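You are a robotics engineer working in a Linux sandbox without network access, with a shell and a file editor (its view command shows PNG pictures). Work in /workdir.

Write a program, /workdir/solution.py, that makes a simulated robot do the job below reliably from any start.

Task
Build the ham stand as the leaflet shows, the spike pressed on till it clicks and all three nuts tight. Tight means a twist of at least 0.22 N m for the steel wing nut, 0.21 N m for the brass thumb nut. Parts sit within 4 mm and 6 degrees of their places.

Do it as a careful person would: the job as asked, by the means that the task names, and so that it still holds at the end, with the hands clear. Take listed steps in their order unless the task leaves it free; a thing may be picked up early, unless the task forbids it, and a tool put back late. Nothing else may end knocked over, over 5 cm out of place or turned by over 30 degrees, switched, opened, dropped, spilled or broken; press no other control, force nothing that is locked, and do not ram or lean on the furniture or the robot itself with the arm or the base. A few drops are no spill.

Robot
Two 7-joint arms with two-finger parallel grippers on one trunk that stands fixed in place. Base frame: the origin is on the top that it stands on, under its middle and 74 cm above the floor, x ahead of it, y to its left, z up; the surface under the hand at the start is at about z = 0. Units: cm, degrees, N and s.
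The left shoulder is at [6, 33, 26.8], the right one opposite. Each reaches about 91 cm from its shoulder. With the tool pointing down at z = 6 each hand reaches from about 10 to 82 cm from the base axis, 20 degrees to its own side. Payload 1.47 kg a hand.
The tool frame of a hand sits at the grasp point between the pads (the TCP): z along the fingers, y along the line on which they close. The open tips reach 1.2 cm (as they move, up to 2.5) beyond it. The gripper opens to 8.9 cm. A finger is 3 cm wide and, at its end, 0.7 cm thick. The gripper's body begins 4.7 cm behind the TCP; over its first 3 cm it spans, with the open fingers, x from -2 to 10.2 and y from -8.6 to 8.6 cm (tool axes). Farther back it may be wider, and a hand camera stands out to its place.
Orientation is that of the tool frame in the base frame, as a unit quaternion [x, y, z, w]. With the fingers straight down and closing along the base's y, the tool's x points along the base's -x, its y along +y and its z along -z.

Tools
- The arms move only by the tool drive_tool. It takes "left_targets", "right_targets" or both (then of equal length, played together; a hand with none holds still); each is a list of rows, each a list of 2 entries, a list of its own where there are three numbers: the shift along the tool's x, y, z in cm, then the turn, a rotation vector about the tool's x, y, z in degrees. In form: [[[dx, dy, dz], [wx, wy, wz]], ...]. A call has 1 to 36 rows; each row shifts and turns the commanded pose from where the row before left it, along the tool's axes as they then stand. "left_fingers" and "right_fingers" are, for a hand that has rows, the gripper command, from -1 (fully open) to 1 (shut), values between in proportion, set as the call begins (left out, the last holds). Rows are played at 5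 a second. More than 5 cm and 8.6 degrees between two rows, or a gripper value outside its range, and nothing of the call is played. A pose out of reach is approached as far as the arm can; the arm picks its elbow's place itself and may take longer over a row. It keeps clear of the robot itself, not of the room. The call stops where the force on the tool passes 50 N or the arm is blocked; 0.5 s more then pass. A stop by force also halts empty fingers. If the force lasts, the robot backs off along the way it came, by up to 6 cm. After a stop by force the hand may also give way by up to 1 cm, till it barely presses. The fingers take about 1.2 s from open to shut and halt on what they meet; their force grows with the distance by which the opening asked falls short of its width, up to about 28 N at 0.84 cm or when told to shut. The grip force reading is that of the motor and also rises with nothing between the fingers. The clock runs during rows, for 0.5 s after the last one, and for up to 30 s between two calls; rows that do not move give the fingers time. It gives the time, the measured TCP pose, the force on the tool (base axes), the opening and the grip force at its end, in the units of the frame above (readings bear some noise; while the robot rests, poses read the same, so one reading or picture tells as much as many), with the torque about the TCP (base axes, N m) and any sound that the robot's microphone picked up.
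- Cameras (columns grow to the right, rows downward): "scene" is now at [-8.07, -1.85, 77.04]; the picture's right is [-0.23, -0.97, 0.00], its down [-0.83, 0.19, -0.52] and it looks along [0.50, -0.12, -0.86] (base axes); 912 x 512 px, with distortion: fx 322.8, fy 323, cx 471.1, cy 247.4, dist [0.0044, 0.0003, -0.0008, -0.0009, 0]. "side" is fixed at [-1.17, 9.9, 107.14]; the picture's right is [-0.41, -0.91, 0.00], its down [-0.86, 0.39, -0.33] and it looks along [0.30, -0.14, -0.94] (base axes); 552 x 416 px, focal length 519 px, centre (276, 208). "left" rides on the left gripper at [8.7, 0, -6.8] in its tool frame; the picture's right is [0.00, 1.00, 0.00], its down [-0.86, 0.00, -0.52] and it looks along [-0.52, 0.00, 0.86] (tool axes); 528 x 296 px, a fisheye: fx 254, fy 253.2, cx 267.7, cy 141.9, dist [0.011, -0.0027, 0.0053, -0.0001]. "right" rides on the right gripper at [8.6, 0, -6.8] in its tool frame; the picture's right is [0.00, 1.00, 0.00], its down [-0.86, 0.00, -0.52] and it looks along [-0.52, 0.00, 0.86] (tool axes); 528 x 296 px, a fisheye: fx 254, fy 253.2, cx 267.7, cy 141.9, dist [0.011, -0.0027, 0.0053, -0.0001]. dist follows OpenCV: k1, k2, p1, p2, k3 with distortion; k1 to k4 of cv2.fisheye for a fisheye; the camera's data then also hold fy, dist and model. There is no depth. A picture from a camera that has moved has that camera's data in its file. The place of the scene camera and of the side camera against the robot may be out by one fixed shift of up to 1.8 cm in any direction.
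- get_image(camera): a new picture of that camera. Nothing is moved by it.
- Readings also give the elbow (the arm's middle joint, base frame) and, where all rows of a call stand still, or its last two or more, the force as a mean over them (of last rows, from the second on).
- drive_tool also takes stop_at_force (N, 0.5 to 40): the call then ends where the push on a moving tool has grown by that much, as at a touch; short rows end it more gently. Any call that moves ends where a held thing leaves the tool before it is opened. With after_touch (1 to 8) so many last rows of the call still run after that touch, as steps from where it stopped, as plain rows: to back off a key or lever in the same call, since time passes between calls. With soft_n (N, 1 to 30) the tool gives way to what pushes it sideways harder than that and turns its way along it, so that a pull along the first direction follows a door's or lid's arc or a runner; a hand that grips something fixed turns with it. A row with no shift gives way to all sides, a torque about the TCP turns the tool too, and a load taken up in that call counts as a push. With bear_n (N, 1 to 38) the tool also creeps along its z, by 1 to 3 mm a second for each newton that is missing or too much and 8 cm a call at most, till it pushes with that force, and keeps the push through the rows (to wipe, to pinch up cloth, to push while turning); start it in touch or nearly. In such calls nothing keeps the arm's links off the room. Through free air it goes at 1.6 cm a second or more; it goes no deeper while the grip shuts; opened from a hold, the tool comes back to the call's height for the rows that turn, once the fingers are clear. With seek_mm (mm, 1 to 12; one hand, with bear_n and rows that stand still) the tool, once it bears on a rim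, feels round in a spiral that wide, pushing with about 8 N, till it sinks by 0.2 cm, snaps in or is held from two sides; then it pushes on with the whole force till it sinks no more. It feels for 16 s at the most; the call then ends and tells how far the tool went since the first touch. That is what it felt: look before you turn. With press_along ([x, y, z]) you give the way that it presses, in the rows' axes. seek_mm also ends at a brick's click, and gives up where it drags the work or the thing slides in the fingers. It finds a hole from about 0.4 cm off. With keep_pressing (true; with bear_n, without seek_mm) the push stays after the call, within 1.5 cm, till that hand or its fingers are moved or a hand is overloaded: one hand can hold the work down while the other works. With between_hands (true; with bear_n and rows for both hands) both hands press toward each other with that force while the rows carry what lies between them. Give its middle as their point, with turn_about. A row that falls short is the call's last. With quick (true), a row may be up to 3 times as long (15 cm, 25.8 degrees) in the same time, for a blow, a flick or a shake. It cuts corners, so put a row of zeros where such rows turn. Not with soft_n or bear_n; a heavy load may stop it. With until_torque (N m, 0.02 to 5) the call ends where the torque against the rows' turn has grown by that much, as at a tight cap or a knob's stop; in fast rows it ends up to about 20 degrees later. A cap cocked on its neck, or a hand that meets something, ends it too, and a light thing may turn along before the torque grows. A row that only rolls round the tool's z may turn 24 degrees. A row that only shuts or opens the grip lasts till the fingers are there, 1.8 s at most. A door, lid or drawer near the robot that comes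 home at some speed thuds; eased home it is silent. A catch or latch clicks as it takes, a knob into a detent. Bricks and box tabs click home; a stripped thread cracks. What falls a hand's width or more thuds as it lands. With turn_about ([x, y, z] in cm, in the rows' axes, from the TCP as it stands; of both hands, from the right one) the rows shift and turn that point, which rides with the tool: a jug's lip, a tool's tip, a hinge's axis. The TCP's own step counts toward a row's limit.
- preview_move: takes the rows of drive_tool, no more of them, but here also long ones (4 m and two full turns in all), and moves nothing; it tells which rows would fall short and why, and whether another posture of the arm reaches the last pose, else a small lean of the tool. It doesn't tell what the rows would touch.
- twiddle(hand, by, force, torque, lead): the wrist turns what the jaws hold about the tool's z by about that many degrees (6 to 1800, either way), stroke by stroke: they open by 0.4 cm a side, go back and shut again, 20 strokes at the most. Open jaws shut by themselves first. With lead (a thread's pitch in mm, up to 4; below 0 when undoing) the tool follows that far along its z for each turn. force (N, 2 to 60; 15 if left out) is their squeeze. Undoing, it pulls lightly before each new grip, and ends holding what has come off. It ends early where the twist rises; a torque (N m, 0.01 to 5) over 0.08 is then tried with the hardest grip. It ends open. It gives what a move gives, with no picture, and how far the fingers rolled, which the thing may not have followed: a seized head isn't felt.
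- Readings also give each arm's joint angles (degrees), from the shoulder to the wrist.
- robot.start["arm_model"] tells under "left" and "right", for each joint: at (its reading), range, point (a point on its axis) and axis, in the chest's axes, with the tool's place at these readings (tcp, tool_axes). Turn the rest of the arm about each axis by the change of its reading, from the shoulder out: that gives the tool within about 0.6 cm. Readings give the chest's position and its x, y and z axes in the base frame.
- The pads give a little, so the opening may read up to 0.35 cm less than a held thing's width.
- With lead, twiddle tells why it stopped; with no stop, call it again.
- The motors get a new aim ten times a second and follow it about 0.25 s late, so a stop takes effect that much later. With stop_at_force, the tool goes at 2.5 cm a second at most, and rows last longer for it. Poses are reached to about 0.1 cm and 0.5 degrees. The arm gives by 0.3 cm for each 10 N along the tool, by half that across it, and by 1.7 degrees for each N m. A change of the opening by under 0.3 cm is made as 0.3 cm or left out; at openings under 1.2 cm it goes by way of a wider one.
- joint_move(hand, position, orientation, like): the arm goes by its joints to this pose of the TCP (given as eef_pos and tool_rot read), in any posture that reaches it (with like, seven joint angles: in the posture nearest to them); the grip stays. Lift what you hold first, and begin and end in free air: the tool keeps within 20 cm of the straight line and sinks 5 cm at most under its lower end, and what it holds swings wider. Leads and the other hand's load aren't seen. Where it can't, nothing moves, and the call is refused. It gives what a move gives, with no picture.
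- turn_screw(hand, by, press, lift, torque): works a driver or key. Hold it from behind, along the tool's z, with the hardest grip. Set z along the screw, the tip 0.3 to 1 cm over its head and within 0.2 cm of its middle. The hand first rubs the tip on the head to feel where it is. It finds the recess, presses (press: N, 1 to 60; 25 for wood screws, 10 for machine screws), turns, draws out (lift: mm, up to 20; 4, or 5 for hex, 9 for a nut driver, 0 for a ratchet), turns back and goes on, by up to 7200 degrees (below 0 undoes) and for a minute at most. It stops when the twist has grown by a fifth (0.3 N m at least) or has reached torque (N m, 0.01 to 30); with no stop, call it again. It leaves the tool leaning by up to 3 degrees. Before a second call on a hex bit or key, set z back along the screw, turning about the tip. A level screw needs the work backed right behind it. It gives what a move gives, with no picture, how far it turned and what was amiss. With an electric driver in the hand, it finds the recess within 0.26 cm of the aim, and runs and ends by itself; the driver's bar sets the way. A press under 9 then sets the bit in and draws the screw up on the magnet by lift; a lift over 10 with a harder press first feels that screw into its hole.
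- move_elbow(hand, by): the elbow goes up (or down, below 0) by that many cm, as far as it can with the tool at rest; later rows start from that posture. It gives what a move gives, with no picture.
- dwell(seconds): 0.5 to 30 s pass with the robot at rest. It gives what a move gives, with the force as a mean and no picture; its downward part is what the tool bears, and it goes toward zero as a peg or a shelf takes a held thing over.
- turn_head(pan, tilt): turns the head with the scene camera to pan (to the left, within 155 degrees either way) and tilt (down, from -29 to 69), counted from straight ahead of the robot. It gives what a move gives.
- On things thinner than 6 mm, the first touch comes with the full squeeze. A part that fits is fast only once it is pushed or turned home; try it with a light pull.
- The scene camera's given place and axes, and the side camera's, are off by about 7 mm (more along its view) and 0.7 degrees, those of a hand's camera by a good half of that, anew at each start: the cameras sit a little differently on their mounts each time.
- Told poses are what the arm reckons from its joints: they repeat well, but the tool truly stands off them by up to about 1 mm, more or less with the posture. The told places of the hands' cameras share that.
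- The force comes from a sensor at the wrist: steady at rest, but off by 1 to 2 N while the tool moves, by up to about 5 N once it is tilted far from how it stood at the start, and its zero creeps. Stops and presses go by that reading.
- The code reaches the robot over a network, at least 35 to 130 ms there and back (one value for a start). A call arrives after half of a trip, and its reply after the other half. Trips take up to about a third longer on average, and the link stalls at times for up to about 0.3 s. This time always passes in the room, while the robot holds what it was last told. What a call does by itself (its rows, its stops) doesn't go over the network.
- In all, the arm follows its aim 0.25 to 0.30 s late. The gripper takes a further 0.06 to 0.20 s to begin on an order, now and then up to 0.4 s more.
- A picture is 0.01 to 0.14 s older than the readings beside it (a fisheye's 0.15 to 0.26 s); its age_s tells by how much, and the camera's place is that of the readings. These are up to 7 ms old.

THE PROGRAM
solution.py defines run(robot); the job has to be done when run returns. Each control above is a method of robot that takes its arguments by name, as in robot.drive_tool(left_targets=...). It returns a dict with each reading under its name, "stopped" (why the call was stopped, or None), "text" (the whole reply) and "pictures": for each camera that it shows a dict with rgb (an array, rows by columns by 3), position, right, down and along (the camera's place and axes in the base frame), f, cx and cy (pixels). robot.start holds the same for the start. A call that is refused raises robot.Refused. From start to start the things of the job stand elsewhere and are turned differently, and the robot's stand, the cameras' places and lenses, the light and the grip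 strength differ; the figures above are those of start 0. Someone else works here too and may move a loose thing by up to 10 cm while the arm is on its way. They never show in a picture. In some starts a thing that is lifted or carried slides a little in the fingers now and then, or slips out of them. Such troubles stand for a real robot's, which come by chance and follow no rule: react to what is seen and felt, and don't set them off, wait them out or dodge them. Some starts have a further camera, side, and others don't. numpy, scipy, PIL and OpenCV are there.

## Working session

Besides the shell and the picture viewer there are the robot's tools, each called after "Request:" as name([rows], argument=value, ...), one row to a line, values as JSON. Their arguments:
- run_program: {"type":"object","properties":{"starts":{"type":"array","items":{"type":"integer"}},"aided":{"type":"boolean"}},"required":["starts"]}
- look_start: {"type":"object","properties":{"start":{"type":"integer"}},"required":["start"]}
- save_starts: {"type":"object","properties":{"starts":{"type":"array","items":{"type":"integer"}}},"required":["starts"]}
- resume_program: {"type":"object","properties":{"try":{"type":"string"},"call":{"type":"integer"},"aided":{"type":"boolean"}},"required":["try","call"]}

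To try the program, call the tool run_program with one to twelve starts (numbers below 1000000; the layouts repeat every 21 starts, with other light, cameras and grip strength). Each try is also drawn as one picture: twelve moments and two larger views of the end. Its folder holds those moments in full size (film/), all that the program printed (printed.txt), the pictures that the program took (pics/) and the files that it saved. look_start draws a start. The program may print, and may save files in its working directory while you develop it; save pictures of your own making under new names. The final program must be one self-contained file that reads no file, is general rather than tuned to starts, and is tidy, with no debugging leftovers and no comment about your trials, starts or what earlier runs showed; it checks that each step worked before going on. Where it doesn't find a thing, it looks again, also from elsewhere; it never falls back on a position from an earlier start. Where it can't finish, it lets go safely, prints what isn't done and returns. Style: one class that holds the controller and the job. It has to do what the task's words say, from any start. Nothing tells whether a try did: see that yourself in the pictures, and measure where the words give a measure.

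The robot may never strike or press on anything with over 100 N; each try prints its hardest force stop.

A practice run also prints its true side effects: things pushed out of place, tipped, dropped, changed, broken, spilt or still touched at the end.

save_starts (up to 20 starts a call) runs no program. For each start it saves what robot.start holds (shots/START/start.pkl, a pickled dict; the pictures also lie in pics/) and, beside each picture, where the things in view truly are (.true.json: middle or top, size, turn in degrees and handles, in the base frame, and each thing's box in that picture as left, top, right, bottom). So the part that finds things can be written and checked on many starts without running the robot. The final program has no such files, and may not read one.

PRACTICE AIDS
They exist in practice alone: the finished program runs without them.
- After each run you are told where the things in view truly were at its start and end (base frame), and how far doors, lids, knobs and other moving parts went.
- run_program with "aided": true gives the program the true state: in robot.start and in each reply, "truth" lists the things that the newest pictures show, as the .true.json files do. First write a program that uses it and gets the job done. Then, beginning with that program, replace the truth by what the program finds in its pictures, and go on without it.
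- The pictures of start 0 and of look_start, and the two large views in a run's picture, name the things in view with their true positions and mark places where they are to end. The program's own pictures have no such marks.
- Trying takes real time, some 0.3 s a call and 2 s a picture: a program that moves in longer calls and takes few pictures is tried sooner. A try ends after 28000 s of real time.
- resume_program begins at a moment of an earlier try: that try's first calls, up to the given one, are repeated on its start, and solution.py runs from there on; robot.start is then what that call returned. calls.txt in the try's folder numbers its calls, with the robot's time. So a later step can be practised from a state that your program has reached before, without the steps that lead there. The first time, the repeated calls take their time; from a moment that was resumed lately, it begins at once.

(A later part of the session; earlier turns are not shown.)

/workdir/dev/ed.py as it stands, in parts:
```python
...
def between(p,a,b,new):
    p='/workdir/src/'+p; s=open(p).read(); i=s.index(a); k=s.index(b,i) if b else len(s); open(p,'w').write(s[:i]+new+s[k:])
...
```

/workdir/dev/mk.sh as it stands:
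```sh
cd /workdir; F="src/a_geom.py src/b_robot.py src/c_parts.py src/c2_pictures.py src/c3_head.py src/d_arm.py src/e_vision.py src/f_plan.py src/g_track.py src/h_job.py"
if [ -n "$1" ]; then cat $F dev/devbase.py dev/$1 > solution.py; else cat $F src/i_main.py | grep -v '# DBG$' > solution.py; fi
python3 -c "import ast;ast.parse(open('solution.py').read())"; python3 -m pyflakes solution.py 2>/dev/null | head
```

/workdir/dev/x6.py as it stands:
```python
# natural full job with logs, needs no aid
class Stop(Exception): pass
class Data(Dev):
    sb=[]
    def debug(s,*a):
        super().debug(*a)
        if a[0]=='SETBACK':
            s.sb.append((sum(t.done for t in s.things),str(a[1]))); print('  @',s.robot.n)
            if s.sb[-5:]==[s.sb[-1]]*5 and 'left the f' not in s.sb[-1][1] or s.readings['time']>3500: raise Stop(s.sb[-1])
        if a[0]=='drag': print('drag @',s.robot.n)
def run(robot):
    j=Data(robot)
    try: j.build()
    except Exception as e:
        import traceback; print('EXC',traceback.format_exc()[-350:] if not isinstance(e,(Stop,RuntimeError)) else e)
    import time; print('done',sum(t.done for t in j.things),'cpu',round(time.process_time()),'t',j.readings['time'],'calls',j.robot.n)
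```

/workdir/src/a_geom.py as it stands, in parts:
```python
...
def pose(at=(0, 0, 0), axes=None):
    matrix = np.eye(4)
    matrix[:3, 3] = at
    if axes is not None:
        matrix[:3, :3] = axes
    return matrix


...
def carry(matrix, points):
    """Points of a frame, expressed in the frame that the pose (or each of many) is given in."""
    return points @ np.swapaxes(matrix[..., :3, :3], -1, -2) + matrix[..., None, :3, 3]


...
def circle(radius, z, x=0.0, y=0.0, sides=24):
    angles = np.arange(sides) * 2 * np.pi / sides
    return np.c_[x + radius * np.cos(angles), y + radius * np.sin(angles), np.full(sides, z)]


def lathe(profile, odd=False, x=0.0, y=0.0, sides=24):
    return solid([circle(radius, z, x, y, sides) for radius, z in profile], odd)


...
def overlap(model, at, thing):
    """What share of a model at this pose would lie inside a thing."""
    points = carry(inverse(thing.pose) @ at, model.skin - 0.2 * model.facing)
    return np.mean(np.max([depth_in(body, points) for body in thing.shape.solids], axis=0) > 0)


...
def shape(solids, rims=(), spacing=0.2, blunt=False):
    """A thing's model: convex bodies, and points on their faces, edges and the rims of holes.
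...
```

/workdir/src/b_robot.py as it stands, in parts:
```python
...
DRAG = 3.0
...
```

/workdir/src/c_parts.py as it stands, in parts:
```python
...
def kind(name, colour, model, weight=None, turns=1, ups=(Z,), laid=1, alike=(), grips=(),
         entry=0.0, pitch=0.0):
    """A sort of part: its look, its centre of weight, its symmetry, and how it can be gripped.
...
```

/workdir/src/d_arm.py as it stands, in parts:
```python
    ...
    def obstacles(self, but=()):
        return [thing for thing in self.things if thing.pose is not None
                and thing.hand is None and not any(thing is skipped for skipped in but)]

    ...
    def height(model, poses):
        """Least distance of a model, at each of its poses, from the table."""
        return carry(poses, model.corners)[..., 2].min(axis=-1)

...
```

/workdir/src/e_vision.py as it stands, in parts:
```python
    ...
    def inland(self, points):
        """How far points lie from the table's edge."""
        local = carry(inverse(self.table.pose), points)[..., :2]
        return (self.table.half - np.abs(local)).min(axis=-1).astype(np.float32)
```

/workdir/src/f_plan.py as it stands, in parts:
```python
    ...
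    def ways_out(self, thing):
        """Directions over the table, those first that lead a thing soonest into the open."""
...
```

```bash
cd /workdir; cat src/e_vision.py
```

```text
    # -------------------------------------------------------------------- seeing

    def look(self, hand):
        """Takes a picture with this hand's camera, and notes where the robot then stands."""
        if not self.settled:
            self.rest()
        lens = self.robot.get_image(camera=hand)["pictures"][hand]
        axes = Rotation.from_matrix(np.c_[lens["right"], lens["down"], lens["along"]]).as_matrix()
        screens, balls = [], [TRUNK_BALLS]
        for side in HANDS:
            arm, load = self.arms[side], self.load(side)
            grip = self.hand_shape(self.width(side), fingers if side == hand else gripper)
            screens += [(None, grip, self.tool(side))]
            screens += [(load, load.shape, self.tool(side) @ load.grip)] if load else []
            shown = arm.link < (6 if side == hand else 8)
            balls.append(np.c_[self.balls(side, self.joints(side))[0], arm.radii + 1][shown])
        return Record(hand=hand, tool=self.tool(hand), told=pose(lens["position"], axes), lens=lens,
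                      image=lens["rgb"], maps=material_maps(lens["rgb"]),
                      screens=screens, balls=np.vstack(balls), shades=[])

    def eye(self, view):
        return view.told @ self.mounts[view.hand]

    def project(self, view, points):
        eye = self.eye(view)
        return pixels(view.lens, (points - eye[:3, 3]) @ eye[:3, :3])

    def behind_robot(self, view, points, but=None, margin=0.15):
        eye = self.eye(view)[:3, 3]
        rays, centres = points - eye, view.balls[:, :3] - eye
        lengths, along = (rays ** 2).sum(axis=1, keepdims=True), rays @ centres.T
        nearest = np.clip(along / lengths, 0, 1)
        hidden = (nearest ** 2 * lengths - 2 * nearest * along + (centres ** 2).sum(axis=1)
                  < view.balls[:, 3] ** 2).any(axis=1)
        for owner, model, at in view.screens:
            if owner is None or owner is not but:
                hidden |= self.before(view, model, at, points, margin) < 1
        return hidden

    def before(self, view, model, at, points, margin):
        """How much of the camera's way to each point lies before a model at this pose."""
        local = carry(inverse(at), np.vstack([self.eye(view)[:3, 3], points]))
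        return free_shares(model, local[0], local[1:], margin)

    def known(self, but):
        return [thing for thing in self.obstacles([but]) if thing.sure]

    def in_sight(self, view, points, but=None):
        """Which points the picture shows, given the robot and all things but this one."""
        places = self.project(view, points) - (view.lens["cx"], view.lens["cy"])
        seen = (np.abs(places) < np.array(view.image.shape[1::-1]) / 2 - 14).all(axis=1)
        seen &= np.linalg.norm(places, axis=1) < 1.05 * view.lens["f"]
        seen &= ~self.behind_robot(view, points, but)
        for thing in self.known(but):
            seen &= self.before(view, thing.shape, thing.pose, points, 0.06) == 1
        return seen

    def open_edges(self, view, thing, at):
        """The points on a thing's edges that a picture would show, were the thing there."""
        model = thing.shape
        eye = carry(inverse(at), self.eye(view)[None, :3, 3])[0]
        facing = (model.normals * unit(eye - model.points)[:, None]).sum(axis=2)
        chosen = np.flatnonzero((facing.max(axis=1) > 0.02)
                                & (model.sharp | (facing.min(axis=1) < 0.02)))
        chosen = chosen[~shadowed(model, eye, model.points[chosen], -0.02)]
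        return chosen[self.in_sight(view, carry(at, model.points[chosen]), thing)]

    def edge_misses(self, view, thing, at, chosen, window):
        """Per edge point: its place, pixels missed, their change per cm moved, and clearness."""
        points = carry(at, thing.shape.points[chosen])
        places = self.project(view, points)
        slopes = (self.project(view, points[:, None] + 0.01 * np.eye(3)) - places[:, None]) / 0.01
        along = unit(np.einsum("ni,nij->nj", thing.shape.tangents[chosen] @ at[:3, :3].T, slopes))
        across = along[:, ::-1] * (-1, 1)
        misses, clearness = nearest_edges(view.image, places, across, window)
        return points, misses, np.einsum("nij,nj->ni", slopes, across), clearness

    def fit(self, thing, at, views, spread, windows=(4, 3, 2, 2, 1.5), axes=np.eye(3), mount=False,
            riders=()):
        """Moves a thing's model until its edges lie on those in the pictures.

        Spread is how far, along and about the axes, it may well be off. With mount, the camera's
        seat on the hand is fitted too. Riders are things that move with it. Gives the pose and the
        share of the edges that were found.
        """
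        parts = [(thing, np.eye(4))] + [(part, inverse(thing.pose) @ part.pose) for part in riders]
        hand = views[0].hand
        spread = np.r_[spread[:3], np.radians(spread[3:]), MOUNT_SPREAD if mount else [1e-6] * 6,
                       np.repeat([0.025 if mount or view.hand in self.calibrated else 0.6
                                  for view in views], 3)]
        total, found = np.zeros(len(spread)), 0.0
        for window in windows:
            pivot = carry(at, thing.shape.middle[None])[0]
            rows, misses, clearness = [], [], []
            for (k, view), (part, seat) in product(enumerate(views), parts):
                chosen = self.open_edges(view, part, at @ seat)
                if not len(chosen):
                    continue
                jitter, eye = slice(12 + 3 * k, 15 + 3 * k), self.eye(view)
                points, missed, slopes, clear = self.edge_misses(
                    view, part, pose(total[jitter]) @ at @ seat, chosen, window)
                row = np.zeros((len(chosen), len(spread)))
                row[:, :12] = np.c_[slopes @ axes, np.cross(points - pivot, slopes) @ axes,
                                    -slopes @ eye[:3, :3],
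                                    -np.cross(points - eye[:3, 3], slopes) @ eye[:3, :3]]
                row[:, jitter] = slopes
                rows.append(row), misses.append(missed), clearness.append(clear)
            if not rows:
                return at, 0.0
            rows, misses, clearness = map(np.concatenate, (rows, misses, clearness))
            step = np.zeros(len(spread))
            for k in range(8):
                left = misses - rows @ step
                weights = clearness / (1 + (left / (window * max(0.2, 0.8 - 0.2 * k))) ** 2) / 0.4
                step = np.linalg.solve((rows.T * weights) @ rows + np.diag(spread ** -2),
                                       (rows.T * weights) @ misses - total / spread ** 2)
            total += step
            at = nudged(pose(pivot), np.r_[axes @ step[:3], axes @ step[3:6]]) @ pose(-pivot) @ at
            self.mounts[hand] = self.mounts[hand] @ nudged(np.eye(4), step[6:12] * mount)
            found = np.mean(np.minimum(2 * clearness, 1) * (np.abs(misses - rows @ step) < 0.8))
        return at, found

    def outline(self, view, kind, at):
        """Points that have to show a part's colour, and points just beside it that must not."""
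        model = kind.shape
        eye = carry(inverse(at), self.eye(view)[None, :3, 3])[0]
        rays = unit(model.skin - eye)
        slant = (rays * model.facing).sum(axis=1)
        shown = (slant < -0.15) & ~shadowed(model, eye, model.skin, -0.03)
        if kind.colour == "steel":  # it is bright only where it mirrors what is above the table
            shown &= (rays - 2 * slant[:, None] * model.facing) @ at[2, :3] > 0.15
        margin = max(0.3, 2.5 * np.linalg.norm(eye - model.middle) / view.lens["f"])
        some = slice(None, None, len(model.points) // 150 + 1)
        aside = margin * unit(np.cross(model.points[some] - eye, model.tangents[some]))
        beside = np.vstack([model.points[some] + aside, model.points[some] - aside])
        beside = beside[~shadowed(model, eye, 3 * beside - 2 * eye, 0.6 * margin)]
        return carry(at, model.skin[shown]), carry(at, beside)

    def likeness(self, thing, at, view):
        """How well a picture shows the thing at this pose, and what share of it could be seen."""
        inside, beside = self.outline(view, thing.kind, at)
        seen = self.in_sight(view, inside, thing)
        if not seen.any():
            return 0.0, 0.0
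        on, off = (sample(view.maps[thing.kind.colour], self.project(view, points)[None])[0] / 255
                   for points in (inside, beside))
        return on[seen].mean() - (off * self.in_sight(view, beside, thing)).mean(), seen.mean()

    def ground(self, view):
        """Points at table height behind every third pixel."""
        height, width = view.image.shape[:2]
        eye = self.eye(view)
        rays = sight_lines(view.lens, np.dstack(np.meshgrid(np.arange(1, width, 3),
                                                            np.arange(1, height, 3))))
        rays = rays @ eye[:3, :3].T
        return eye[:3, 3] + rays * eye[2, 3] / np.maximum(-rays[..., 2:], 0.1)

    def layer(self, view, colour, but=None):
        """Per pixel: the colour where it tells of an unknown thing, where that is, and the depth."""
        ground = self.ground(view)
        points = ground.reshape(-1, 3)
        if not view.shades:
            view.shades.append((None, self.behind_robot(view, points, margin=0.4)))
        blind, free = view.shades[0][1] | (self.inland(points) < 1.5), np.ones(len(points))
        for thing in self.known(but):
            shade = next((shade for at, shade in view.shades if at is thing.pose), None)
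            if shade is None:
                shade = [self.before(view, model, thing.pose, points,
                                     1.5 if thing.kind is LEAFLET else 0.3)
                         for model in (thing.shape, thing.shape.odd)]
                view.shades.append((thing.pose, shade))
            free = np.minimum(free, shade[0])
            alike = thing.kind.colour == colour or "pale" in (thing.kind.colour, colour)
            blind |= (shade[0] < 1) & (alike | (shade[1] == shade[0]))
        depth = free * np.linalg.norm(points - self.eye(view)[:3, 3], axis=1)
        telling, depth = (cv2.resize(values.reshape(ground.shape[:2]).astype(np.float32),
                                     view.image.shape[1::-1]) for values in (~blind, depth))
        return np.dstack([view.maps[colour] * telling / 255, telling, depth])

    def evidence(self, view, layer, points):
        """For a table of points: the colour that a layer shows there, and whether it can tell."""
        shown = sample(layer, self.project(view, points))
        nearer = np.linalg.norm(points - self.eye(view)[:3, 3], axis=2) < shown[..., 2] + 0.3
        return shown[..., :2] * nearer[..., None]

    def likely_spots(self, radius, layers, area, heights):
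        """The places in an area (corner, corner) where the layers agree on a patch of this size."""
        step = np.clip(radius / 4.5, 0.2, 2)
        xs, ys = np.meshgrid(*[np.arange(low, high, step) for low, high in zip(*area)])
        heats = []
        for height in heights:
            grid = np.dstack(np.broadcast_arrays(xs, ys, height))
            sums = sum(self.evidence(view, layer, grid) for view, layer in layers)
            heats.append(cv2.GaussianBlur(sums[..., 0] / (sums[..., 1] + 0.7) * (self.inland(grid) > 1),
                                          (0, 0), radius / step / 3))
        heat = np.max(heats, axis=0)
        peaks = (heat == cv2.dilate(heat, np.ones((9, 9)))) & (heat > max(0.015, heat.max() / 6))
        spots = np.dstack([xs, ys, np.array(heights)[np.argmax(heats, axis=0)]])
        return spots[peaks][np.argsort(-heat[peaks])[:8]]

    def coverage(self, kind, poses, layers):
        """For each pose of a part: how far the layers show its colour on it and not beside it."""
        aspects, sums = kind.aspects, np.zeros((2, 2, len(poses)))
        points, centres = carry(poses, aspects.points), poses @ pose(kind.shape.middle)
        for view, layer in layers:
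            towards = unit(self.eye(view)[:3, 3] - centres[:, :3, 3])
            local = np.einsum("ni,nij->nj", towards, centres[:, :3, :3])
            way = (local @ ALL_ROUND.T).argmax(axis=1)
            shown = np.clip(local @ aspects.facing, 0, 1) * aspects.shown[way]
            if kind.colour == "steel":
                shown *= 2 * shown * (centres[:, 2, :3] @ aspects.facing) - towards[:, 2:] > 0.15
            parts = np.split(self.evidence(view, layer, points), [shown.shape[1]], axis=1)
            for total, mask, part in zip(sums, (shown, aspects.clear[way]), parts):
                total += np.einsum("ni,nij->jn", mask, part) / (mask.sum(axis=1) + 0.3)
        on, beside = sums[:, 0] / (sums[:, 1] + 0.3)
        return on - beside

    def scattered(self, kind, poses, freedom, distance, angle):
        """Poses moved at random along the axes that are free, and turned about the part's middle."""
        steps = self.chance.normal(size=poses.shape[:-2] + (6,)) * freedom * np.repeat(
            (distance * max(kind.shape.radius / 3, 0.8), angle), 3)
        return nudged(poses @ pose(kind.shape.middle), steps) @ pose(-kind.shape.middle)

    def best_poses(self, kind, layers, poses, freedom):
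        """Scatters a part's pose ever more finely round the best ones; gives the best unlike few."""
        measure = pose(kind.shape.middle) * (1, 1, 1, 1 / kind.shape.radius)
        for count, distance, angle, keep in ((2000, 1, 2, 40), (1000, 0.4, 0.3, 16),
                                             (500, 0.2, 0.15, 8), (300, 0.08, 0.06, 4)):
            trials = np.vstack([poses, self.scattered(kind, np.resize(poses, (count, 4, 4)),
                                                      freedom, distance, angle)])
            scores = np.concatenate([self.coverage(kind, some, layers)
                                     for some in np.array_split(trials, count // 250)])
            order = np.argsort(-scores)[:400]
            trials, poses = trials[order[scores[order] > max(0.1, scores.max() / 2)]], []
            while len(trials) and len(poses) < keep:
                poses.append(trials[0])
                unlike = (trials[:, None] - trials[0] @ kind.symmetries) @ measure
                trials = trials[np.linalg.norm(unlike, axis=(2, 3)).min(axis=1) > 0.6]
            if not poses:
                break
        return poses

    def rated(self, thing, at, layers, spread):
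        """Fits a thing to pictures; gives how well they then show it there, and the pose."""
        windows = [window for window in (20, 15, 11, 8, 6, 4) if window < thing.shape.radius]
        at, edges = self.fit(thing, at, [view for view, _ in layers], spread, windows + [3, 2, 2])
        colour = self.coverage(thing.kind, at[None], layers)[0]
        return np.sqrt(max(colour, 0) * edges), at

    def credit(self, thing, at):
        """How likely a thing is to lie so: not inside anything, and hardly afloat."""
        others = [other for other in self.known(thing) if other.host is not thing]
        height = self.height(thing.shape, at)
        if height < -0.4 or any(overlap(thing.shape, at, other) > 0.15 for other in others):
            return 0
        return 1 if min(height, self.room(thing.shape, at[None], others, 1)[0]) < 0.45 else 0.75

    def matches(self, thing, layers, starts, freedom, spread):
        """Merits and poses of a thing round the starts; a middling best is tried from near by."""
        found = [self.rated(thing, at, layers, spread)
                 for at in self.best_poses(thing.kind, layers, starts, freedom)]
        for _ in range(8):
            merit, at = max(found, key=lambda match: match[0], default=(0, None))
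            if 0.35 < merit < 0.7:
                at = self.scattered(thing.kind, at, freedom, 0.3, 0.1)
                found.append(self.rated(thing, at, layers, spread))
        return found

    def best_layers(self, layers, spot, radius):
        """The few layers that show the surroundings of a spot most freely and closely."""
        around = spot + circle(radius, 0, sides=8)
        return sorted(layers, key=lambda pair: -self.evidence(*pair, around[None])[..., 1].mean()
                      / np.linalg.norm(self.eye(pair[0])[:3, 3] - spot))[:4]

    def sightings(self, thing, views, area, top):
        """What the pictures show that could be this thing: merits and poses.

        It is sought as it is laid out or, with a top, lying in any way up to that height.
        """
        kind, found = thing.kind, []
        rests = kind.rests[:None if top else kind.laid]
        layers = [(view, self.layer(view, kind.colour, thing)) for view in views]
        skins = [carry(rest, kind.shape.skin)[kind.shape.facing @ rest[2, :3] > -0.3, 2] for rest in rests]
        heights = {round(skin.max() if kind.colour == "steel" else skin.mean(), 1) for skin in skins}
        heights = [*heights, *np.arange(2.5, top, 1.3)]
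        for spot in self.likely_spots(kind.shape.radius, layers, area, heights):
            best = self.best_layers(layers, spot, kind.shape.radius / 2)
            found += self.matches(thing, best, shift(*spot[:2]) @ rests, (1, 1, 0, 0, 0, 1), RESTING)
            if top:
                found += [(0.9 * merit, at) for merit, at in self.matches(
                    thing, best, pose(spot - kind.shape.middle)[None], 1, ANYHOW)]
        if top and kind is SPIKE:
            found += self.standing_spikes(thing, layers, area)
        found = [(merit * self.credit(thing, at), at) for merit, at in found if merit > 0.25]
        return [(merit, grounded(kind, at)) for merit, at in found if merit > 0.25]

    def standing_spikes(self, spike, layers, area):
        """Sightings of the spike on its base: it mirrors all that is round it but for its flat tip."""
        tip, found = shift(z=spike.shape.corners[:, 2].max()), []
        floors = np.array([0, 1.2, BOARD_TOP, BOARD_TOP + 0.4, BOARD_TOP + 1])
        for spot in self.likely_spots(0.4, layers, area, floors + tip[2, 3]):
            best = self.best_layers(layers, spot, 0.3)
            at, edges = self.fit(spike, pose(spot) @ inverse(tip), [view for view, _ in best], SEATED)
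            shown = sum(self.evidence(*pair, carry(at @ tip, circle(0.14, 0)[None])).max(axis=1)[0]
                        for pair in best)
            found.append((edges * shown[0] / (shown[1] + 0.3), at))
        return found

    def find_table(self, views):
        """The table's top as the smallest rectangle round the blue that the pictures show."""
        self.table, points = Record(pose=np.eye(4), half=np.array([150, 150])), []
        for view in views:
            ground = self.ground(view)
            blue = cv2.erode(self.layer(view, "table")[..., 0], np.ones((7, 7)))[1::3, 1::3] > 0.7
            near = np.linalg.norm(ground - self.eye(view)[:3, 3], axis=2) < 85
            points.append(ground[blue & near])
        middle, size, angle = cv2.minAreaRect(np.vstack(points)[:, :2].astype(np.float32))
        self.table = Record(pose=shift(*middle) @ turn(Z, angle), half=np.array(size) / 2)

    def inland(self, points):
        """How far points lie from the table's edge."""
        local = carry(inverse(self.table.pose), points)[..., :2]
        return (self.table.half - np.abs(local)).min(axis=-1).astype(np.float32)
```

```bash
cd /workdir/dev; cat t44.py; cat ed.py | head -30; cat x5.py; cat x3.py
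```

```text
from ov import *
import time
for run,n in (('029_start3',162),('029_start5',487),('029_start8',227),('029_start17',152),('029_start17',297)):
    d='/workdir/runs/'+run; f=sorted(int(x[-8:-4]) for x in glob.glob(d+'/v0*.pkl')); m=min(x for x in f if x>n) if n!=297 else max(x for x in f if x<=n)
    j,v=load(d,m); j0,_=load(d,max(x for x in f if x<=n))
    C=[t for t in j.things if not t.sure and t.pose is not None and not t.hand] or [t for t in j.things if t.kind is WING_NUT and abs(t.pose[0,3]-56)<4]
    th=C[0]; th.pose=settled(th.kind,th.pose); th.sure=True; print(run,th.kind.name,th.pose[:3,3],th.pose[2,:3])
    for top in (False,True):
        t=time.time(); p=j.plan_dragging(th,top); print('   ',top,p and (p.hand,p.way,p.pick[:3,3],p.pick[:3,2]),round(time.time()-t,1))
    if n==297:
        S=j.board.pose@STEPS[4][2]@STEPS[12][2]; p=j.plan_seating(th,S); print('seat',p and p.cost); p=j.plan_staging(th,S); print('stage',p and p.cost,len(j.free_spots(th)[0]))
def sub(p,a,b,n=1):
    p='/workdir/src/'+p; s=open(p).read(); assert s.count(a)>=1,(p,a); assert n!=1 or s.count(a)==1,(p,a,s.count(a)); open(p,'w').write(s.replace(a,b))
def between(p,a,b,new):
    p='/workdir/src/'+p; s=open(p).read(); i=s.index(a); k=s.index(b,i) if b else len(s); open(p,'w').write(s[:i]+new+s[k:])
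A,B,C,P,H3,D,V,F,G,H='a_geom.py b_robot.py c_parts.py c2_pictures.py c3_head.py d_arm.py e_vision.py f_plan.py g_track.py h_job.py'.split()
# focused: drop parts at free spots, then bring them upright again
class Stop(Exception): pass
class Ready(Exception): pass
class Data(Dev):
    rec=None; sb=0
    def debug(s,*a):
        super().debug(*a)
        if s.rec is None: return
        if a[0]=='DROP': s.rec.append('D')
        if a[0]=='found': s.rec.append(f"f{a[2][1:]}"+(f"t{tilt(a[4]):.0f}" if tilt(a[4])>3 else '')+('r' if a[1]=='wing nut' and abs(a[4][1])>.2 else ''))
        if a[0]=='drag': s.rec.append('DRAG')
        if a[0]=='plan': s.rec.append(f's{a[5]}>{a[7]:.0f}')
        if a[0]=='gripped' and abs(a[1]-a[2])>.15: s.rec.append(f'g{a[1]}')
        if a[0]=='erected': s.rec.append(f'E{a[1][0,2]:.2f}')
        if a[0]=='SETBACK':
            s.sb+=1
            if 'left the f' not in str(a[1]): s.rec.append('['+' '.join(str(a[1]).split()[-3:])+']')
        if s.sb>4 or len(s.rec)>14: raise Stop
    def again(s,thing,seat):
        s.search()
        if not (thing.sure or thing.hand): raise RuntimeError('not to be seen')
        if not thing.hand and tilt(thing.pose[:3,2])<3 and s.plan_seating(thing,seat): return True
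        with supposed(s,plan_seating=lambda th,S:None if th.pose is not None else HamStand.plan_seating(s,th,S)): s.fetch(thing,None,seat)
    plan_seating=None
Data.plan_seating=HamStand.plan_seating
def run(robot):
    import time,traceback
    j=Data(robot); j.plan_seating=lambda th,S:HamStand.plan_seating(j,th,S); rng=np.random.default_rng(int(abs(robot.start['left_eef_pos'][0]*1000))); out=[]
    j.persist(j.survey); j.report(); U=next(t for t in j.things if t.kind is UPRIGHT); U0=j.board.pose@STEPS[4][2]
    for n in ORDER:
        kind,hk,seat=STEPS[n]; th=j.things[2+n]; S=(j.board.pose if hk is BOARD else U0)@seat; j.rec=None; j.sb=0
        try:
            try:
                if j.missing(): j.search()
                spots,c=j.free_spots(th); fr=np.array([pose(p)@turn(Z,a) for p in spots for a in range(0,360,45)])
                if kind is UPRIGHT:
                    with supposed(th,pose=kind.rests[1]): spots,c=j.free_spots(th)
                    fr=np.array([pose(p)@turn(Z,a) for p in spots for a in range(0,360,45)]); st=[(0,shift(-9)@on_table(th.shape,turn(Y,25))@shift(0))]
                else: st=[j.makeshift(th)]
                th.plan=j.plan(th,fr,np.repeat(c,8)+rng.uniform(0,2,len(fr)),st); h=th.plan.hand
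                j.take(th); j.approach(h,th.plan.end,th.plan.goal@th.plan.tool)
                if kind is UPRIGHT: j.bring(th,shift(z=.3)@th.plan.goal,1.0)
                j.rec=[]; out.append((f'{kind.name[:3]}@{j.robot.n}',j.rec))
                j.robot.drive_tool(**{h+'_targets':[STILL]*5,h+'_fingers':1-2*(j.width(h)+(5 if kind is UPRIGHT else .7))/OPEN})
                if kind is UPRIGHT: j.readings[h+'_grip_force']=0; th.hand=None; th.sure=False; th.pose=shift(*th.plan.frame[:2,3])@kind.rests[0]; j.lift(h,12); j.rest(2)
                else: j.set_opening(h,0)
            except RuntimeError as e:
                if j.rec is None: j.rec=[]; out.append((f'{kind.name[:3]}@{j.robot.n} nat',j.rec))
                j.recover()
            j.persist(j.again,th,S); j.rec.append('OK')
        except Stop:
            j.rec=None
            for t in filter(None,map(j.load,HANDS)): j.let_go(t)
        except Exception: print('EXC',traceback.format_exc()[-300:]); j.rec=None
    print('; '.join(a+' '+' '.join(r) for a,r in out))
    print('cpu',round(time.process_time()),'calls',j.robot.n)
ORDER=(11,12,1,2,4)
# real job with deliberate drops, nuts not run down
class Stop(Exception): pass
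class Data(Dev):
    todrop=False; sb=0; rec=None
    def debug(s,*a):
        super().debug(*a)
        if a[0]=='DROP': s.rec.append('D')
        if a[0]=='found' and s.rec is not None:
            tr=[np.linalg.norm(np.array(t['centre'])-a[3]) for t in s.seen if TN.get(t['name']) and TN[t['name']].name==a[1]]
            s.rec.append(f"f{a[2][1:]}"+(f"e{min(tr):.0f}" if tr and min(tr)>1 else '')+(f"h{a[5]:.0f}" if a[5]>.5 else '')+(f"t{tilt(a[4]):.0f}" if tilt(a[4])>3 else ''))
        if a[0]=='drag': s.rec.append('DRAG')
        if a[0]=='plan': s.rec.append('S' if a[3] else 's')
        if a[0]=='SETBACK' and s.rec is not None:
            s.sb+=1
            if 'left the f' not in str(a[1]): s.rec.append('['+' '.join(str(a[1]).split()[-3:])+']')
        if s.rec is not None and (s.sb>7 or len(s.rec)>24 or s.readings['time']>3200): raise Stop
    def look(s,hand):
        v=super().look(hand); s.seen=(getattr(s,'seen',[])+list(s.robot.truth or []))[-70:]; return v
    def screw(s,nut): pass
    def take(s,thing):
        if not s.todrop: return super().take(thing)
        if thing.kind in(SPIKE,WING_NUT) and thing.pose[2,2]<.9 and s.rng.random()<.5: return super().take(thing)
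        s.todrop=False; mode=s.rng.choice(4,p=(.2,.35,.25,.2)); hand=thing.plan.hand; s.rec.append('abcd'[mode])
        if mode==0: s.grasp(thing); s.lift(hand,s.rng.uniform(1.5,5))
        else:
            super().take(thing)
            if mode==3:
                T=s.tool(hand); R=thing.shape.radius
                P=[carry(s.board.pose,np.array([[s.rng.uniform(-20,20),s.rng.choice((-1,1))*(7.5+R*s.rng.uniform(.5,.9)),0]]))[0] for _ in range(12)]
                s.move(hand,shift(z=.01)@T); G=[pose(p*(1,1,0)-(s.held_pose(thing)[:3,3]-T[:3,3])*(1,1,0)+Z*(T[2,3]+1),T[:3,:3]) for p in P]
                q,c=s.postures(hand,np.array(G)[:,None]); ok=[k for k in np.flatnonzero(c<6) if s.gaps(hand,q[k,None],1).min()>0]
                if ok: s.travel(hand,q[ok[0]])
            elif mode==2: s.travel(hand,thing.plan.end)
            else:
                s.make_way(hand,thing.plan.end); r=s.route(hand,thing.plan.end,BERTH) or s.route(hand,thing.plan.end,BERTH/4)
                if r:
                    k=s.rng.integers(len(r))
                    for q in r[:k]: s.travel(hand,q)
                    s.travel(hand,s.joints(hand)+s.rng.uniform(.15,.85)*(r[k]-s.joints(hand)))
        s.seen=[]
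        s.robot.drive_tool(**{hand+'_targets':[STILL]*5,hand+'_fingers':1-2*(s.width(hand)+.7)/OPEN})
        s.set_opening(hand,0); s.rec.append('stuck'); s.regauge(thing)
def run(robot):
    import time,traceback
    j=Data(robot); j.rng=np.random.default_rng(int(abs(robot.start['left_eef_pos'][0]*1000+robot.start['right_eef_pos'][1]*100))+SEED); out=[]
    try:
        j.persist(j.survey); j.report()
        for n,step in enumerate(STEPS):
            j.todrop=j.rng.random()<PDROP; j.sb=0; j.rec=[]; out.append((f'{n}{step[0].name[:3]}@{j.robot.n}',j.rec))
            j.persist(j.advance,*step); j.checkpoint(f'done{n}')
    except Stop: print('STOP')
    except Exception: print('EXC',traceback.format_exc()[-300:])
    print('; '.join(a+' '+' '.join(r) for a,r in out if r not in(['S'],['s','S'])))
    print('done',sum(t.done for t in j.things),'cpu',round(time.process_time()),'calls',j.robot.n)
SEED,PDROP=0,0.7
```

```bash
cd /workdir/dev; python3 - <<'E'
from ed import *
between(F,"    def ways_out(self, thing):","    def plan_dragging",'''    def ways_out(self, thing):
        """Directions over the table, those first that lead a thing soonest into the open."""
        weight = carry(thing.pose, np.array([thing.kind.weight]))[0]
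        floor = pose((*weight[:2], self.height(thing.shape, thing.pose)))
        halo = shape([lathe([(thing.shape.radius + 4, z) for z in (0.5, 1.2)], sides=12)])
        outline = carry(thing.pose, thing.shape.probes)

        def crowding(way):
            return (sum(20 * overlap(halo, pose(DRAG * way) @ floor, other)
                        + 60 * overlap(thing.shape, pose(way + Z / 5) @ thing.pose, other)
                        for other in self.obstacles([thing]))
                    - sum(np.linalg.norm((outline + DRAG * way - foot)[:, :2], axis=1).min(initial=16)
                          for foot in [0, *(arm.shoulder for arm in self.arms.values())])
                    - min(self.inland((weight + DRAG * way)[None])[0], 10))

        return sorted(circle(1, 0, sides=16), key=crowding)

''')
E
cd /workdir; bash dev/mk.sh x6.py; cd dev; python3 t44.py 2>&1 | tail -20
```

```text
029_start3 wing nut [ 10.63 -45.35   0.87] [ 0.95  0.33 -0.  ]
    False ('right', array([ 3.54, -3.54,  0.  ]), array([  6.98, -44.32,   3.21]), array([ 0.5 ,  0.5 , -0.71])) 1.0
    True ('right', array([ 1.15, -2.77,  0.  ]), array([  9.91, -46.54,   3.44]), array([ 0.  ,  0.71, -0.71])) 0.5
029_start5 upright [ 12.89 -43.37   1.4 ] [ 1. -0. -0.]
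    False ('right', array([-0., -5.,  0.]), array([ 14.04, -41.37,   2.75]), array([-0.5 ,  0.  , -0.87])) 0.7
    True ('right', array([ 1.15, -2.77,  0.  ]), array([ 12.83, -54.99,   4.89]), array([ 0.  ,  0.5 , -0.87])) 0.5
Traceback (most recent call last):
  File "/workdir/dev/t44.py", line 7, in <module>
    th=C[0]; th.pose=settled(th.kind,th.pose); th.sure=True; print(run,th.kind.name,th.pose[:3,3],th.pose[2,:3])
       ~^^^
IndexError: list index out of range
```

Request:
run_program(starts=[43,44,45,46,47,48,49,50,51])

```text
start 43: the program ran to its end; ended at 1749 s after 940 calls; force stops 0; side effects: none; picture: runs/031_start43/film.png
truly, at the start (base frame, cm): ham stand board middle [21.9, 6.4, 2.2], turned -93.0 degrees; wooden upright middle [41.0, -18.8, 12.2], turned -38.0 degrees; dark brace middle [25.5, -24.5, 4.6], turned -90.0 degrees; steel spacer middle [28.6, -35.7, 2.2], turned 158.0 degrees; dark brace middle [35.0, -28.8, 4.6], turned -78.0 degrees; steel spacer middle [29.7, -29.3, 2.2], turned -171.0 degrees; hoof saddle middle [40.1, 16.5, 1.5], turned -26.0 degrees; clamp bar middle [42.1, 35.3, 0.8], turned 22.0 degrees; red drip cup middle [34.4, 50.9, 1.7], turned -74.0 degrees; black cradle middle [20.7, 44.2, 2.3], turned -100.0 degrees; steel wing nut middle [10.1, -23.6, 0.9], turned 81.0 degrees; brass thumb nut middle [54.2, 39.7, 0.9], turned 20.0 degrees; blunt spike middle [54.0, 52.4, 0.8], turned 152.0 degrees; leaflet middle [59.8, 14.2, 13.3], turned -92.0 degrees
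truly, at the end (base frame, cm): ham stand board middle [21.9, 6.4, 2.2], turned -93.0 degrees; wooden upright middle [21.2, -6.1, 13.4], turned 86.0 degrees; dark brace middle [21.5, -1.8, 6.1], turned 87.0 degrees; steel spacer middle [25.5, -6.4, 21.5], turned 27.0 degrees; dark brace middle [21.0, -10.3, 6.1], turned -94.0 degrees; steel spacer middle [17.0, -5.8, 21.5], turned -163.0 degrees; hoof saddle middle [21.2, -6.1, 19.6], turned -94.0 degrees; clamp bar middle [21.3, -6.1, 23.7], turned -94.0 degrees; red drip cup middle [22.1, 7.5, 2.8], turned -93.0 degrees; black cradle middle [22.6, 19.8, 5.4], turned -93.0 degrees; steel wing nut middle [25.5, -6.3, 25.7], turned -178.0 degrees; steel wing nut middle [16.9, -5.8, 25.7], turned -113.0 degrees; brass thumb nut middle [22.4, 15.6, 4.4], turned 78.0 degrees; blunt spike middle [22.8, 22.9, 5.1], turned 36.0 degrees
The ham stand is built.
done 13 cpu 200 t 1749.2 calls 940

start 44: the program ran to its end; ended at 1474 s after 825 calls; force stops 0; side effects: none; picture: runs/031_start44/film.png
truly, at the start (base frame, cm): ham stand board middle [25.9, -24.9, 2.2], turned -91.0 degrees; wooden upright middle [47.3, -54.7, 12.2], turned -37.0 degrees; dark brace middle [36.4, -51.2, 4.6], turned -121.0 degrees; steel spacer middle [41.3, -42.8, 2.2], turned 67.0 degrees; dark brace middle [35.3, -66.2, 4.6], turned -63.0 degrees; steel spacer middle [42.8, -67.4, 2.2], turned -20.0 degrees; hoof saddle middle [43.4, -4.8, 1.5], turned -17.0 degrees; clamp bar middle [42.2, 20.5, 0.8], turned 7.0 degrees; red drip cup middle [57.0, 22.5, 1.7], turned 72.0 degrees; black cradle middle [29.6, 7.5, 2.3], turned 163.0 degrees; steel wing nut middle [28.6, -54.7, 0.9], turned -82.0 degrees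; steel wing nut middle [17.8, -58.2, 0.9], turned -86.0 degrees; brass thumb nut middle [13.9, 20.6, 0.9], turned 60.0 degrees; blunt spike middle [13.3, -5.9, 0.8], turned -57.0 degrees; leaflet middle [64.5, -23.0, 13.3], turned -96.0 degrees
truly, at the end (base frame, cm): ham stand board middle [26.2, -24.8, 2.2], turned -92.0 degrees; wooden upright middle [25.9, -37.3, 13.4], turned 88.0 degrees; dark brace middle [26.0, -33.0, 6.1], turned 88.0 degrees; steel spacer middle [21.6, -37.2, 21.5], turned 86.0 degrees; dark brace middle [25.8, -41.6, 6.1], turned -92.0 degrees; steel spacer middle [30.2, -37.5, 21.5], turned -125.0 degrees; hoof saddle middle [26.0, -37.3, 19.6], turned -92.0 degrees; clamp bar middle [25.9, -37.4, 23.7], turned -92.0 degrees; red drip cup middle [26.4, -23.8, 2.8], turned -92.0 degrees; black cradle middle [26.6, -11.4, 5.4], turned -91.0 degrees; steel wing nut middle [21.6, -37.2, 25.7], turned 60.0 degrees; steel wing nut middle [30.2, -37.5, 25.7], turned 43.0 degrees; brass thumb nut middle [26.5, -15.6, 4.4], turned 56.0 degrees; blunt spike middle [26.7, -8.3, 5.1], turned 40.0 degrees; leaflet middle [64.5, -23.0, 13.3], turned -96.0 degrees
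The ham stand is built.
done 13 cpu 115 t 1474.3 calls 825

start 45: the simulator could not run this start; take another

start 46: the program ran to its end; ended at 2030 s after 1223 calls; force stops 0; side effects: none; picture: runs/031_start46/film.png
truly, at the start (base frame, cm): ham stand board middle [26.0, 1.4, 2.2], turned -90.0 degrees; wooden upright middle [43.5, -28.7, 12.2], turned -5.0 degrees; dark brace middle [28.5, -31.0, 4.6], turned -129.0 degrees; steel spacer middle [48.2, -20.3, 2.2], turned -51.0 degrees; dark brace middle [31.6, -38.6, 4.6], turned -108.0 degrees; steel spacer middle [40.1, 1.1, 2.2], turned -3.0 degrees; hoof saddle middle [44.0, 11.6, 1.5], turned 11.0 degrees; clamp bar middle [44.5, 46.5, 0.8], turned -57.0 degrees; red drip cup middle [49.4, 28.4, 1.7], turned -169.0 degrees; black cradle middle [32.8, 32.0, 2.3], turned 95.0 degrees; steel wing nut middle [40.2, -10.0, 0.9], turned -148.0 degrees; steel wing nut middle [14.4, 1.9, 0.9], turned 59.0 degrees; brass thumb nut middle [16.1, 25.7, 0.9], turned 1.0 degrees; blunt spike middle [28.8, 45.7, 0.8], turned -130.0 degrees; leaflet middle [63.4, -3.1, 13.3], turned -88.0 degrees
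truly, at the end (base frame, cm): ham stand board middle [26.1, 1.4, 2.2], turned -90.0 degrees; wooden upright middle [26.1, -11.1, 13.4], turned 90.0 degrees; dark brace middle [26.1, -15.4, 6.1], turned -90.0 degrees; steel spacer middle [30.3, -11.2, 21.5], turned 47.0 degrees; dark brace middle [26.1, -6.9, 6.1], turned 90.0 degrees; steel spacer middle [21.9, -11.1, 21.5], turned -169.0 degrees; hoof saddle middle [26.2, -11.2, 19.6], turned 90.0 degrees; clamp bar middle [26.0, -11.2, 23.7], turned -90.0 degrees; red drip cup middle [26.0, 2.5, 2.8], turned 90.0 degrees; black cradle middle [26.0, 14.7, 5.4], turned -90.0 degrees; steel wing nut middle [30.4, -11.1, 25.7], turned -145.0 degrees; steel wing nut middle [21.8, -11.1, 25.7], turned -147.0 degrees; brass thumb nut middle [26.0, 10.6, 4.4], turned 167.0 degrees; blunt spike middle [26.0, 17.9, 5.1], turned 109.0 degrees; leaflet middle [63.4, -3.1, 13.3], turned -88.0 degrees
Setback: the spike has left the fingers.
  @ 146
Setback: the right arm was stopped on its way.
  @ 230
Setback: the spike has left the fingers.
  @ 236
Setback: the brass thumb nut has left the fingers.
  @ 328
Setback: the brass thumb nut has left the fingers.
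  @ 385
Setback: the brace has shifted in the fingers.
  @ 642
Setback: the brace has left the fingers.
  @ 694
Setback: the wing nut has left the fingers.
  @ 1097
The ham stand is built.
done 13 cpu 224 t 2029.9 calls 1223

start 47: the program ran to its end; ended at 1851 s after 1031 calls; force stops 0; side effects: none; picture: runs/031_start47/film.png
truly, at the start (base frame, cm): ham stand board middle [26.6, -10.2, 2.2], turned -90.0 degrees; wooden upright middle [39.6, -44.3, 12.2], turned -6.0 degrees; dark brace middle [25.9, -40.5, 4.6], turned -100.0 degrees; steel spacer middle [39.1, -54.5, 2.2], turned -110.0 degrees; dark brace middle [34.5, -43.1, 4.6], turned -108.0 degrees; steel spacer middle [15.0, -11.2, 2.2], turned -150.0 degrees; hoof saddle middle [47.7, 12.5, 1.5], turned -88.0 degrees; clamp bar middle [41.5, 31.4, 0.8], turned 71.0 degrees; red drip cup middle [32.1, 41.3, 1.7], turned 95.0 degrees; black cradle middle [17.4, 21.1, 2.3], turned -170.0 degrees; steel wing nut middle [39.5, -20.1, 0.9], turned 31.0 degrees; steel wing nut middle [11.5, -49.6, 0.9], turned 163.0 degrees; brass thumb nut middle [22.0, 38.0, 0.9], turned 154.0 degrees; blunt spike middle [42.5, 22.4, 0.8], turned 103.0 degrees; leaflet middle [55.3, -15.1, 13.3], turned -93.0 degrees
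truly, at the end (base frame, cm): ham stand board middle [26.5, -10.2, 2.2], turned -90.0 degrees; wooden upright middle [26.7, -22.7, 13.4], turned 90.0 degrees; dark brace middle [26.6, -18.4, 6.1], turned 90.0 degrees; steel spacer middle [30.9, -22.7, 21.5], turned 67.0 degrees; dark brace middle [26.7, -27.0, 6.1], turned -90.0 degrees; steel spacer middle [22.4, -22.6, 21.5], turned 157.0 degrees; hoof saddle middle [26.7, -22.7, 19.6], turned -90.0 degrees; clamp bar middle [26.6, -22.8, 23.7], turned 90.0 degrees; red drip cup middle [26.6, -8.9, 2.8], turned 90.0 degrees; black cradle middle [26.5, 3.1, 5.4], turned -90.0 degrees; steel wing nut middle [22.4, -22.7, 25.7], turned 135.0 degrees; steel wing nut middle [31.0, -22.7, 25.7], turned -149.0 degrees; brass thumb nut middle [26.5, -1.0, 4.4], turned 118.0 degrees; blunt spike middle [26.4, 6.3, 5.1], turned -98.0 degrees; leaflet middle [55.5, -15.2, 13.3], turned -92.0 degrees
Setback: the drip cup has left the fingers.
  @ 302
Setback: the brace has shifted in the fingers.
  @ 436
Setback: the wing nut lies otherwise than it seemed.
  @ 628
Setback: the wing nut has left the fingers.
  @ 835
Setback: the wing nut has shifted in the fingers.
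  @ 872
The ham stand is built.
done 13 cpu 203 t 1851.3 calls 1031

start 48: the program ran to its end; ended at 1493 s after 806 calls; force stops 0; side effects: none; picture: runs/031_start48/film.png
truly, at the start (base frame, cm): ham stand board middle [22.5, -14.0, 2.2], turned -87.0 degrees; wooden upright middle [40.2, -38.4, 12.2], turned 13.0 degrees; dark brace middle [29.9, -41.6, 4.6], turned -112.0 degrees; steel spacer middle [38.1, -50.1, 2.2], turned 114.0 degrees; dark brace middle [22.3, -53.7, 4.6], turned -91.0 degrees; steel spacer middle [28.0, -67.4, 2.2], turned -41.0 degrees; hoof saddle middle [40.1, -5.2, 1.5], turned 175.0 degrees; clamp bar middle [40.8, 26.4, 0.8], turned 20.0 degrees; red drip cup middle [28.3, 27.9, 1.7], turned -68.0 degrees; black cradle middle [13.5, 17.2, 2.3], turned 107.0 degrees; steel wing nut middle [46.0, -50.9, 0.9], turned 13.0 degrees; steel wing nut middle [16.8, -55.5, 0.9], turned 83.0 degrees; brass thumb nut middle [34.6, 12.2, 0.9], turned -106.0 degrees; blunt spike middle [50.2, 3.9, 0.8], turned 109.0 degrees; leaflet middle [64.1, -16.2, 13.3], turned -92.0 degrees
truly, at the end (base frame, cm): ham stand board middle [22.6, -13.9, 2.2], turned -88.0 degrees; wooden upright middle [23.1, -26.4, 13.4], turned -88.0 degrees; dark brace middle [22.9, -22.2, 6.1], turned 92.0 degrees; steel spacer middle [18.9, -26.5, 21.5], turned 77.0 degrees; dark brace middle [23.3, -30.7, 6.1], turned -87.0 degrees; steel spacer middle [27.4, -26.3, 21.5], turned -66.0 degrees; hoof saddle middle [23.1, -26.4, 19.6], turned -88.0 degrees; clamp bar middle [23.2, -26.4, 23.7], turned 92.0 degrees; red drip cup middle [22.5, -12.7, 2.8], turned -87.0 degrees; black cradle middle [21.9, -0.6, 5.4], turned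 -87.0 degrees; steel wing nut middle [27.4, -26.3, 25.7], turned 74.0 degrees; steel wing nut middle [18.9, -26.6, 25.7], turned 62.0 degrees; brass thumb nut middle [22.2, -4.7, 4.4], turned 17.0 degrees; blunt spike middle [21.9, 2.5, 5.1], turned 2.0 degrees
Setback: the right arm finds no clear way.
  @ 677
The ham stand is built.
done 13 cpu 168 t 1493.2 calls 806

start 49: the program ran to its end; ended at 1638 s after 904 calls; force stops 0; side effects: none; picture: runs/031_start49/film.png
truly, at the start (base frame, cm): ham stand board middle [27.2, 0.0, 2.2], turned -90.0 degrees; wooden upright middle [38.1, -28.3, 12.2], turned 1.0 degrees; dark brace middle [29.2, -31.7, 4.6], turned -71.0 degrees; steel spacer middle [43.5, -24.0, 2.2], turned 4.0 degrees; dark brace middle [46.5, -36.6, 4.6], turned -107.0 degrees; steel spacer middle [18.9, -27.7, 2.2], turned 121.0 degrees; hoof saddle middle [43.3, 20.4, 1.5], turned -135.0 degrees; clamp bar middle [39.0, 34.7, 0.8], turned 56.0 degrees; red drip cup middle [20.8, 49.8, 1.7], turned -109.0 degrees; black cradle middle [23.6, 31.2, 2.3], turned 168.0 degrees; steel wing nut middle [44.4, 0.4, 0.9], turned 136.0 degrees; steel wing nut middle [30.9, -44.4, 0.9], turned 61.0 degrees; brass thumb nut middle [55.4, 34.1, 0.9], turned 145.0 degrees; blunt spike middle [44.1, 47.0, 0.8], turned -74.0 degrees; leaflet middle [63.1, 7.9, 13.3], turned -87.0 degrees
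truly, at the end (base frame, cm): ham stand board middle [27.2, 0.0, 2.2], turned -90.0 degrees; wooden upright middle [27.2, -12.5, 13.4], turned -91.0 degrees; dark brace middle [27.2, -8.3, 6.1], turned 90.0 degrees; steel spacer middle [31.5, -12.6, 21.5], turned -72.0 degrees; dark brace middle [27.2, -16.8, 6.1], turned -90.0 degrees; steel spacer middle [23.0, -12.5, 21.5], turned -48.0 degrees; hoof saddle middle [27.2, -12.5, 19.6], turned -91.0 degrees; clamp bar middle [27.2, -12.6, 23.7], turned -91.0 degrees; red drip cup middle [27.3, 1.1, 2.8], turned -90.0 degrees; black cradle middle [27.3, 13.3, 5.4], turned -90.0 degrees; steel wing nut middle [22.9, -12.5, 25.7], turned 14.0 degrees; steel wing nut middle [31.5, -12.6, 25.7], turned -106.0 degrees; brass thumb nut middle [27.2, 9.2, 4.4], turned 72.0 degrees; blunt spike middle [27.2, 16.5, 5.1], turned -9.0 degrees
Setback: the cradle has left the fingers.
  @ 95
Setback: the cradle has left the fingers.
  @ 127
Setback: the clamp bar is no longer where it was.
  @ 577
The ham stand is built.
done 13 cpu 131 t 1637.7 calls 904

start 50: the program ran to its end; ended at 1614 s after 862 calls; force stops 0; side effects: none; picture: runs/031_start50/film.png
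truly, at the start (base frame, cm): ham stand board middle [35.9, 34.3, 2.2], turned 151.0 degrees; wooden upright middle [31.9, -0.8, 12.2], turned -27.0 degrees; dark brace middle [24.8, 5.2, 4.6], turned -169.0 degrees; steel spacer middle [0.4, -8.7, 2.2], turned -100.0 degrees; dark brace middle [11.7, 3.2, 4.6], turned -99.0 degrees; steel spacer middle [40.6, -0.3, 2.2], turned 99.0 degrees; hoof saddle middle [72.6, 30.5, 1.5], turned -138.0 degrees; clamp bar middle [73.5, 59.9, 0.8], turned -45.0 degrees; red drip cup middle [61.0, 43.5, 1.7], turned 31.0 degrees; black cradle middle [49.8, 51.5, 2.3], turned 121.0 degrees; steel wing nut middle [23.1, -14.9, 0.9], turned -92.0 degrees; steel wing nut middle [21.5, 19.1, 0.9], turned 112.0 degrees; brass thumb nut middle [84.9, 40.3, 0.9], turned -160.0 degrees; blunt spike middle [75.5, 39.5, 0.8], turned -85.0 degrees; leaflet middle [64.9, 2.2, 13.3], turned -140.0 degrees
truly, at the end (base frame, cm): ham stand board middle [35.8, 34.3, 2.2], turned 151.0 degrees; wooden upright middle [24.9, 40.5, 13.4], turned 150.0 degrees; dark brace middle [28.6, 38.4, 6.1], turned -29.0 degrees; steel spacer middle [27.0, 44.2, 21.5], turned 18.0 degrees; dark brace middle [21.1, 42.5, 6.1], turned 151.0 degrees; steel spacer middle [22.7, 36.7, 21.5], turned 85.0 degrees; hoof saddle middle [24.9, 40.5, 19.6], turned 150.0 degrees; clamp bar middle [24.9, 40.4, 23.7], turned -30.0 degrees; red drip cup middle [36.8, 33.9, 2.8], turned -29.0 degrees; black cradle middle [47.4, 27.8, 5.4], turned 151.0 degrees; steel wing nut middle [27.0, 44.2, 25.7], turned 63.0 degrees; steel wing nut middle [22.7, 36.7, 25.7], turned 123.0 degrees; brass thumb nut middle [43.8, 29.9, 4.4], turned 28.0 degrees; blunt spike middle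 [50.2, 26.3, 5.1], turned -128.0 degrees
Setback: the left arm finds no clear way.
  @ 411
The ham stand is built.
done 13 cpu 167 t 1613.5 calls 862

start 51: the program ran to its end; ended at 1458 s after 827 calls; force stops 0; side effects: none; picture: runs/031_start51/film.png
truly, at the start (base frame, cm): ham stand board middle [25.7, -13.7, 2.2], turned -88.0 degrees; wooden upright middle [40.4, -46.0, 12.2], turned -12.0 degrees; dark brace middle [27.5, -46.4, 4.6], turned -120.0 degrees; steel spacer middle [38.7, -14.5, 2.2], turned -3.0 degrees; dark brace middle [31.5, -56.2, 4.6], turned -122.0 degrees; steel spacer middle [39.0, -54.7, 2.2], turned 166.0 degrees; hoof saddle middle [42.5, 11.6, 1.5], turned -7.0 degrees; clamp bar middle [30.9, 33.9, 0.8], turned -98.0 degrees; red drip cup middle [50.5, 34.9, 1.7], turned -174.0 degrees; black cradle middle [10.3, 18.2, 2.3], turned 52.0 degrees; steel wing nut middle [39.6, -25.7, 0.9], turned 114.0 degrees; steel wing nut middle [22.0, -53.9, 0.9], turned 176.0 degrees; brass thumb nut middle [53.1, 21.2, 0.9], turned 45.0 degrees; blunt spike middle [40.1, -2.4, 0.8], turned -67.0 degrees; leaflet middle [61.7, -6.4, 13.3], turned -78.0 degrees
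truly, at the end (base frame, cm): ham stand board middle [25.6, -13.7, 2.2], turned -88.0 degrees; wooden upright middle [26.0, -26.2, 13.4], turned 91.0 degrees; dark brace middle [25.9, -22.0, 6.1], turned 92.0 degrees; steel spacer middle [21.8, -26.3, 21.5], turned -5.0 degrees; dark brace middle [26.2, -30.5, 6.1], turned -88.0 degrees; steel spacer middle [30.3, -26.1, 21.5], turned 4.0 degrees; hoof saddle middle [25.9, -26.2, 19.6], turned -89.0 degrees; clamp bar middle [26.1, -26.2, 23.7], turned -89.0 degrees; red drip cup middle [25.5, -12.7, 2.8], turned 92.0 degrees; black cradle middle [25.1, -0.4, 5.4], turned -88.0 degrees; steel wing nut middle [21.7, -26.3, 25.7], turned 35.0 degrees; steel wing nut middle [30.3, -26.1, 25.7], turned -135.0 degrees; brass thumb nut middle [25.3, -4.5, 4.4], turned 14.0 degrees; blunt spike middle [25.1, 2.8, 5.1], turned 65.0 degrees; leaflet middle [61.7, -6.4, 13.3], turned -78.0 degrees
The ham stand is built.
done 13 cpu 118 t 1458.3 calls 827
```

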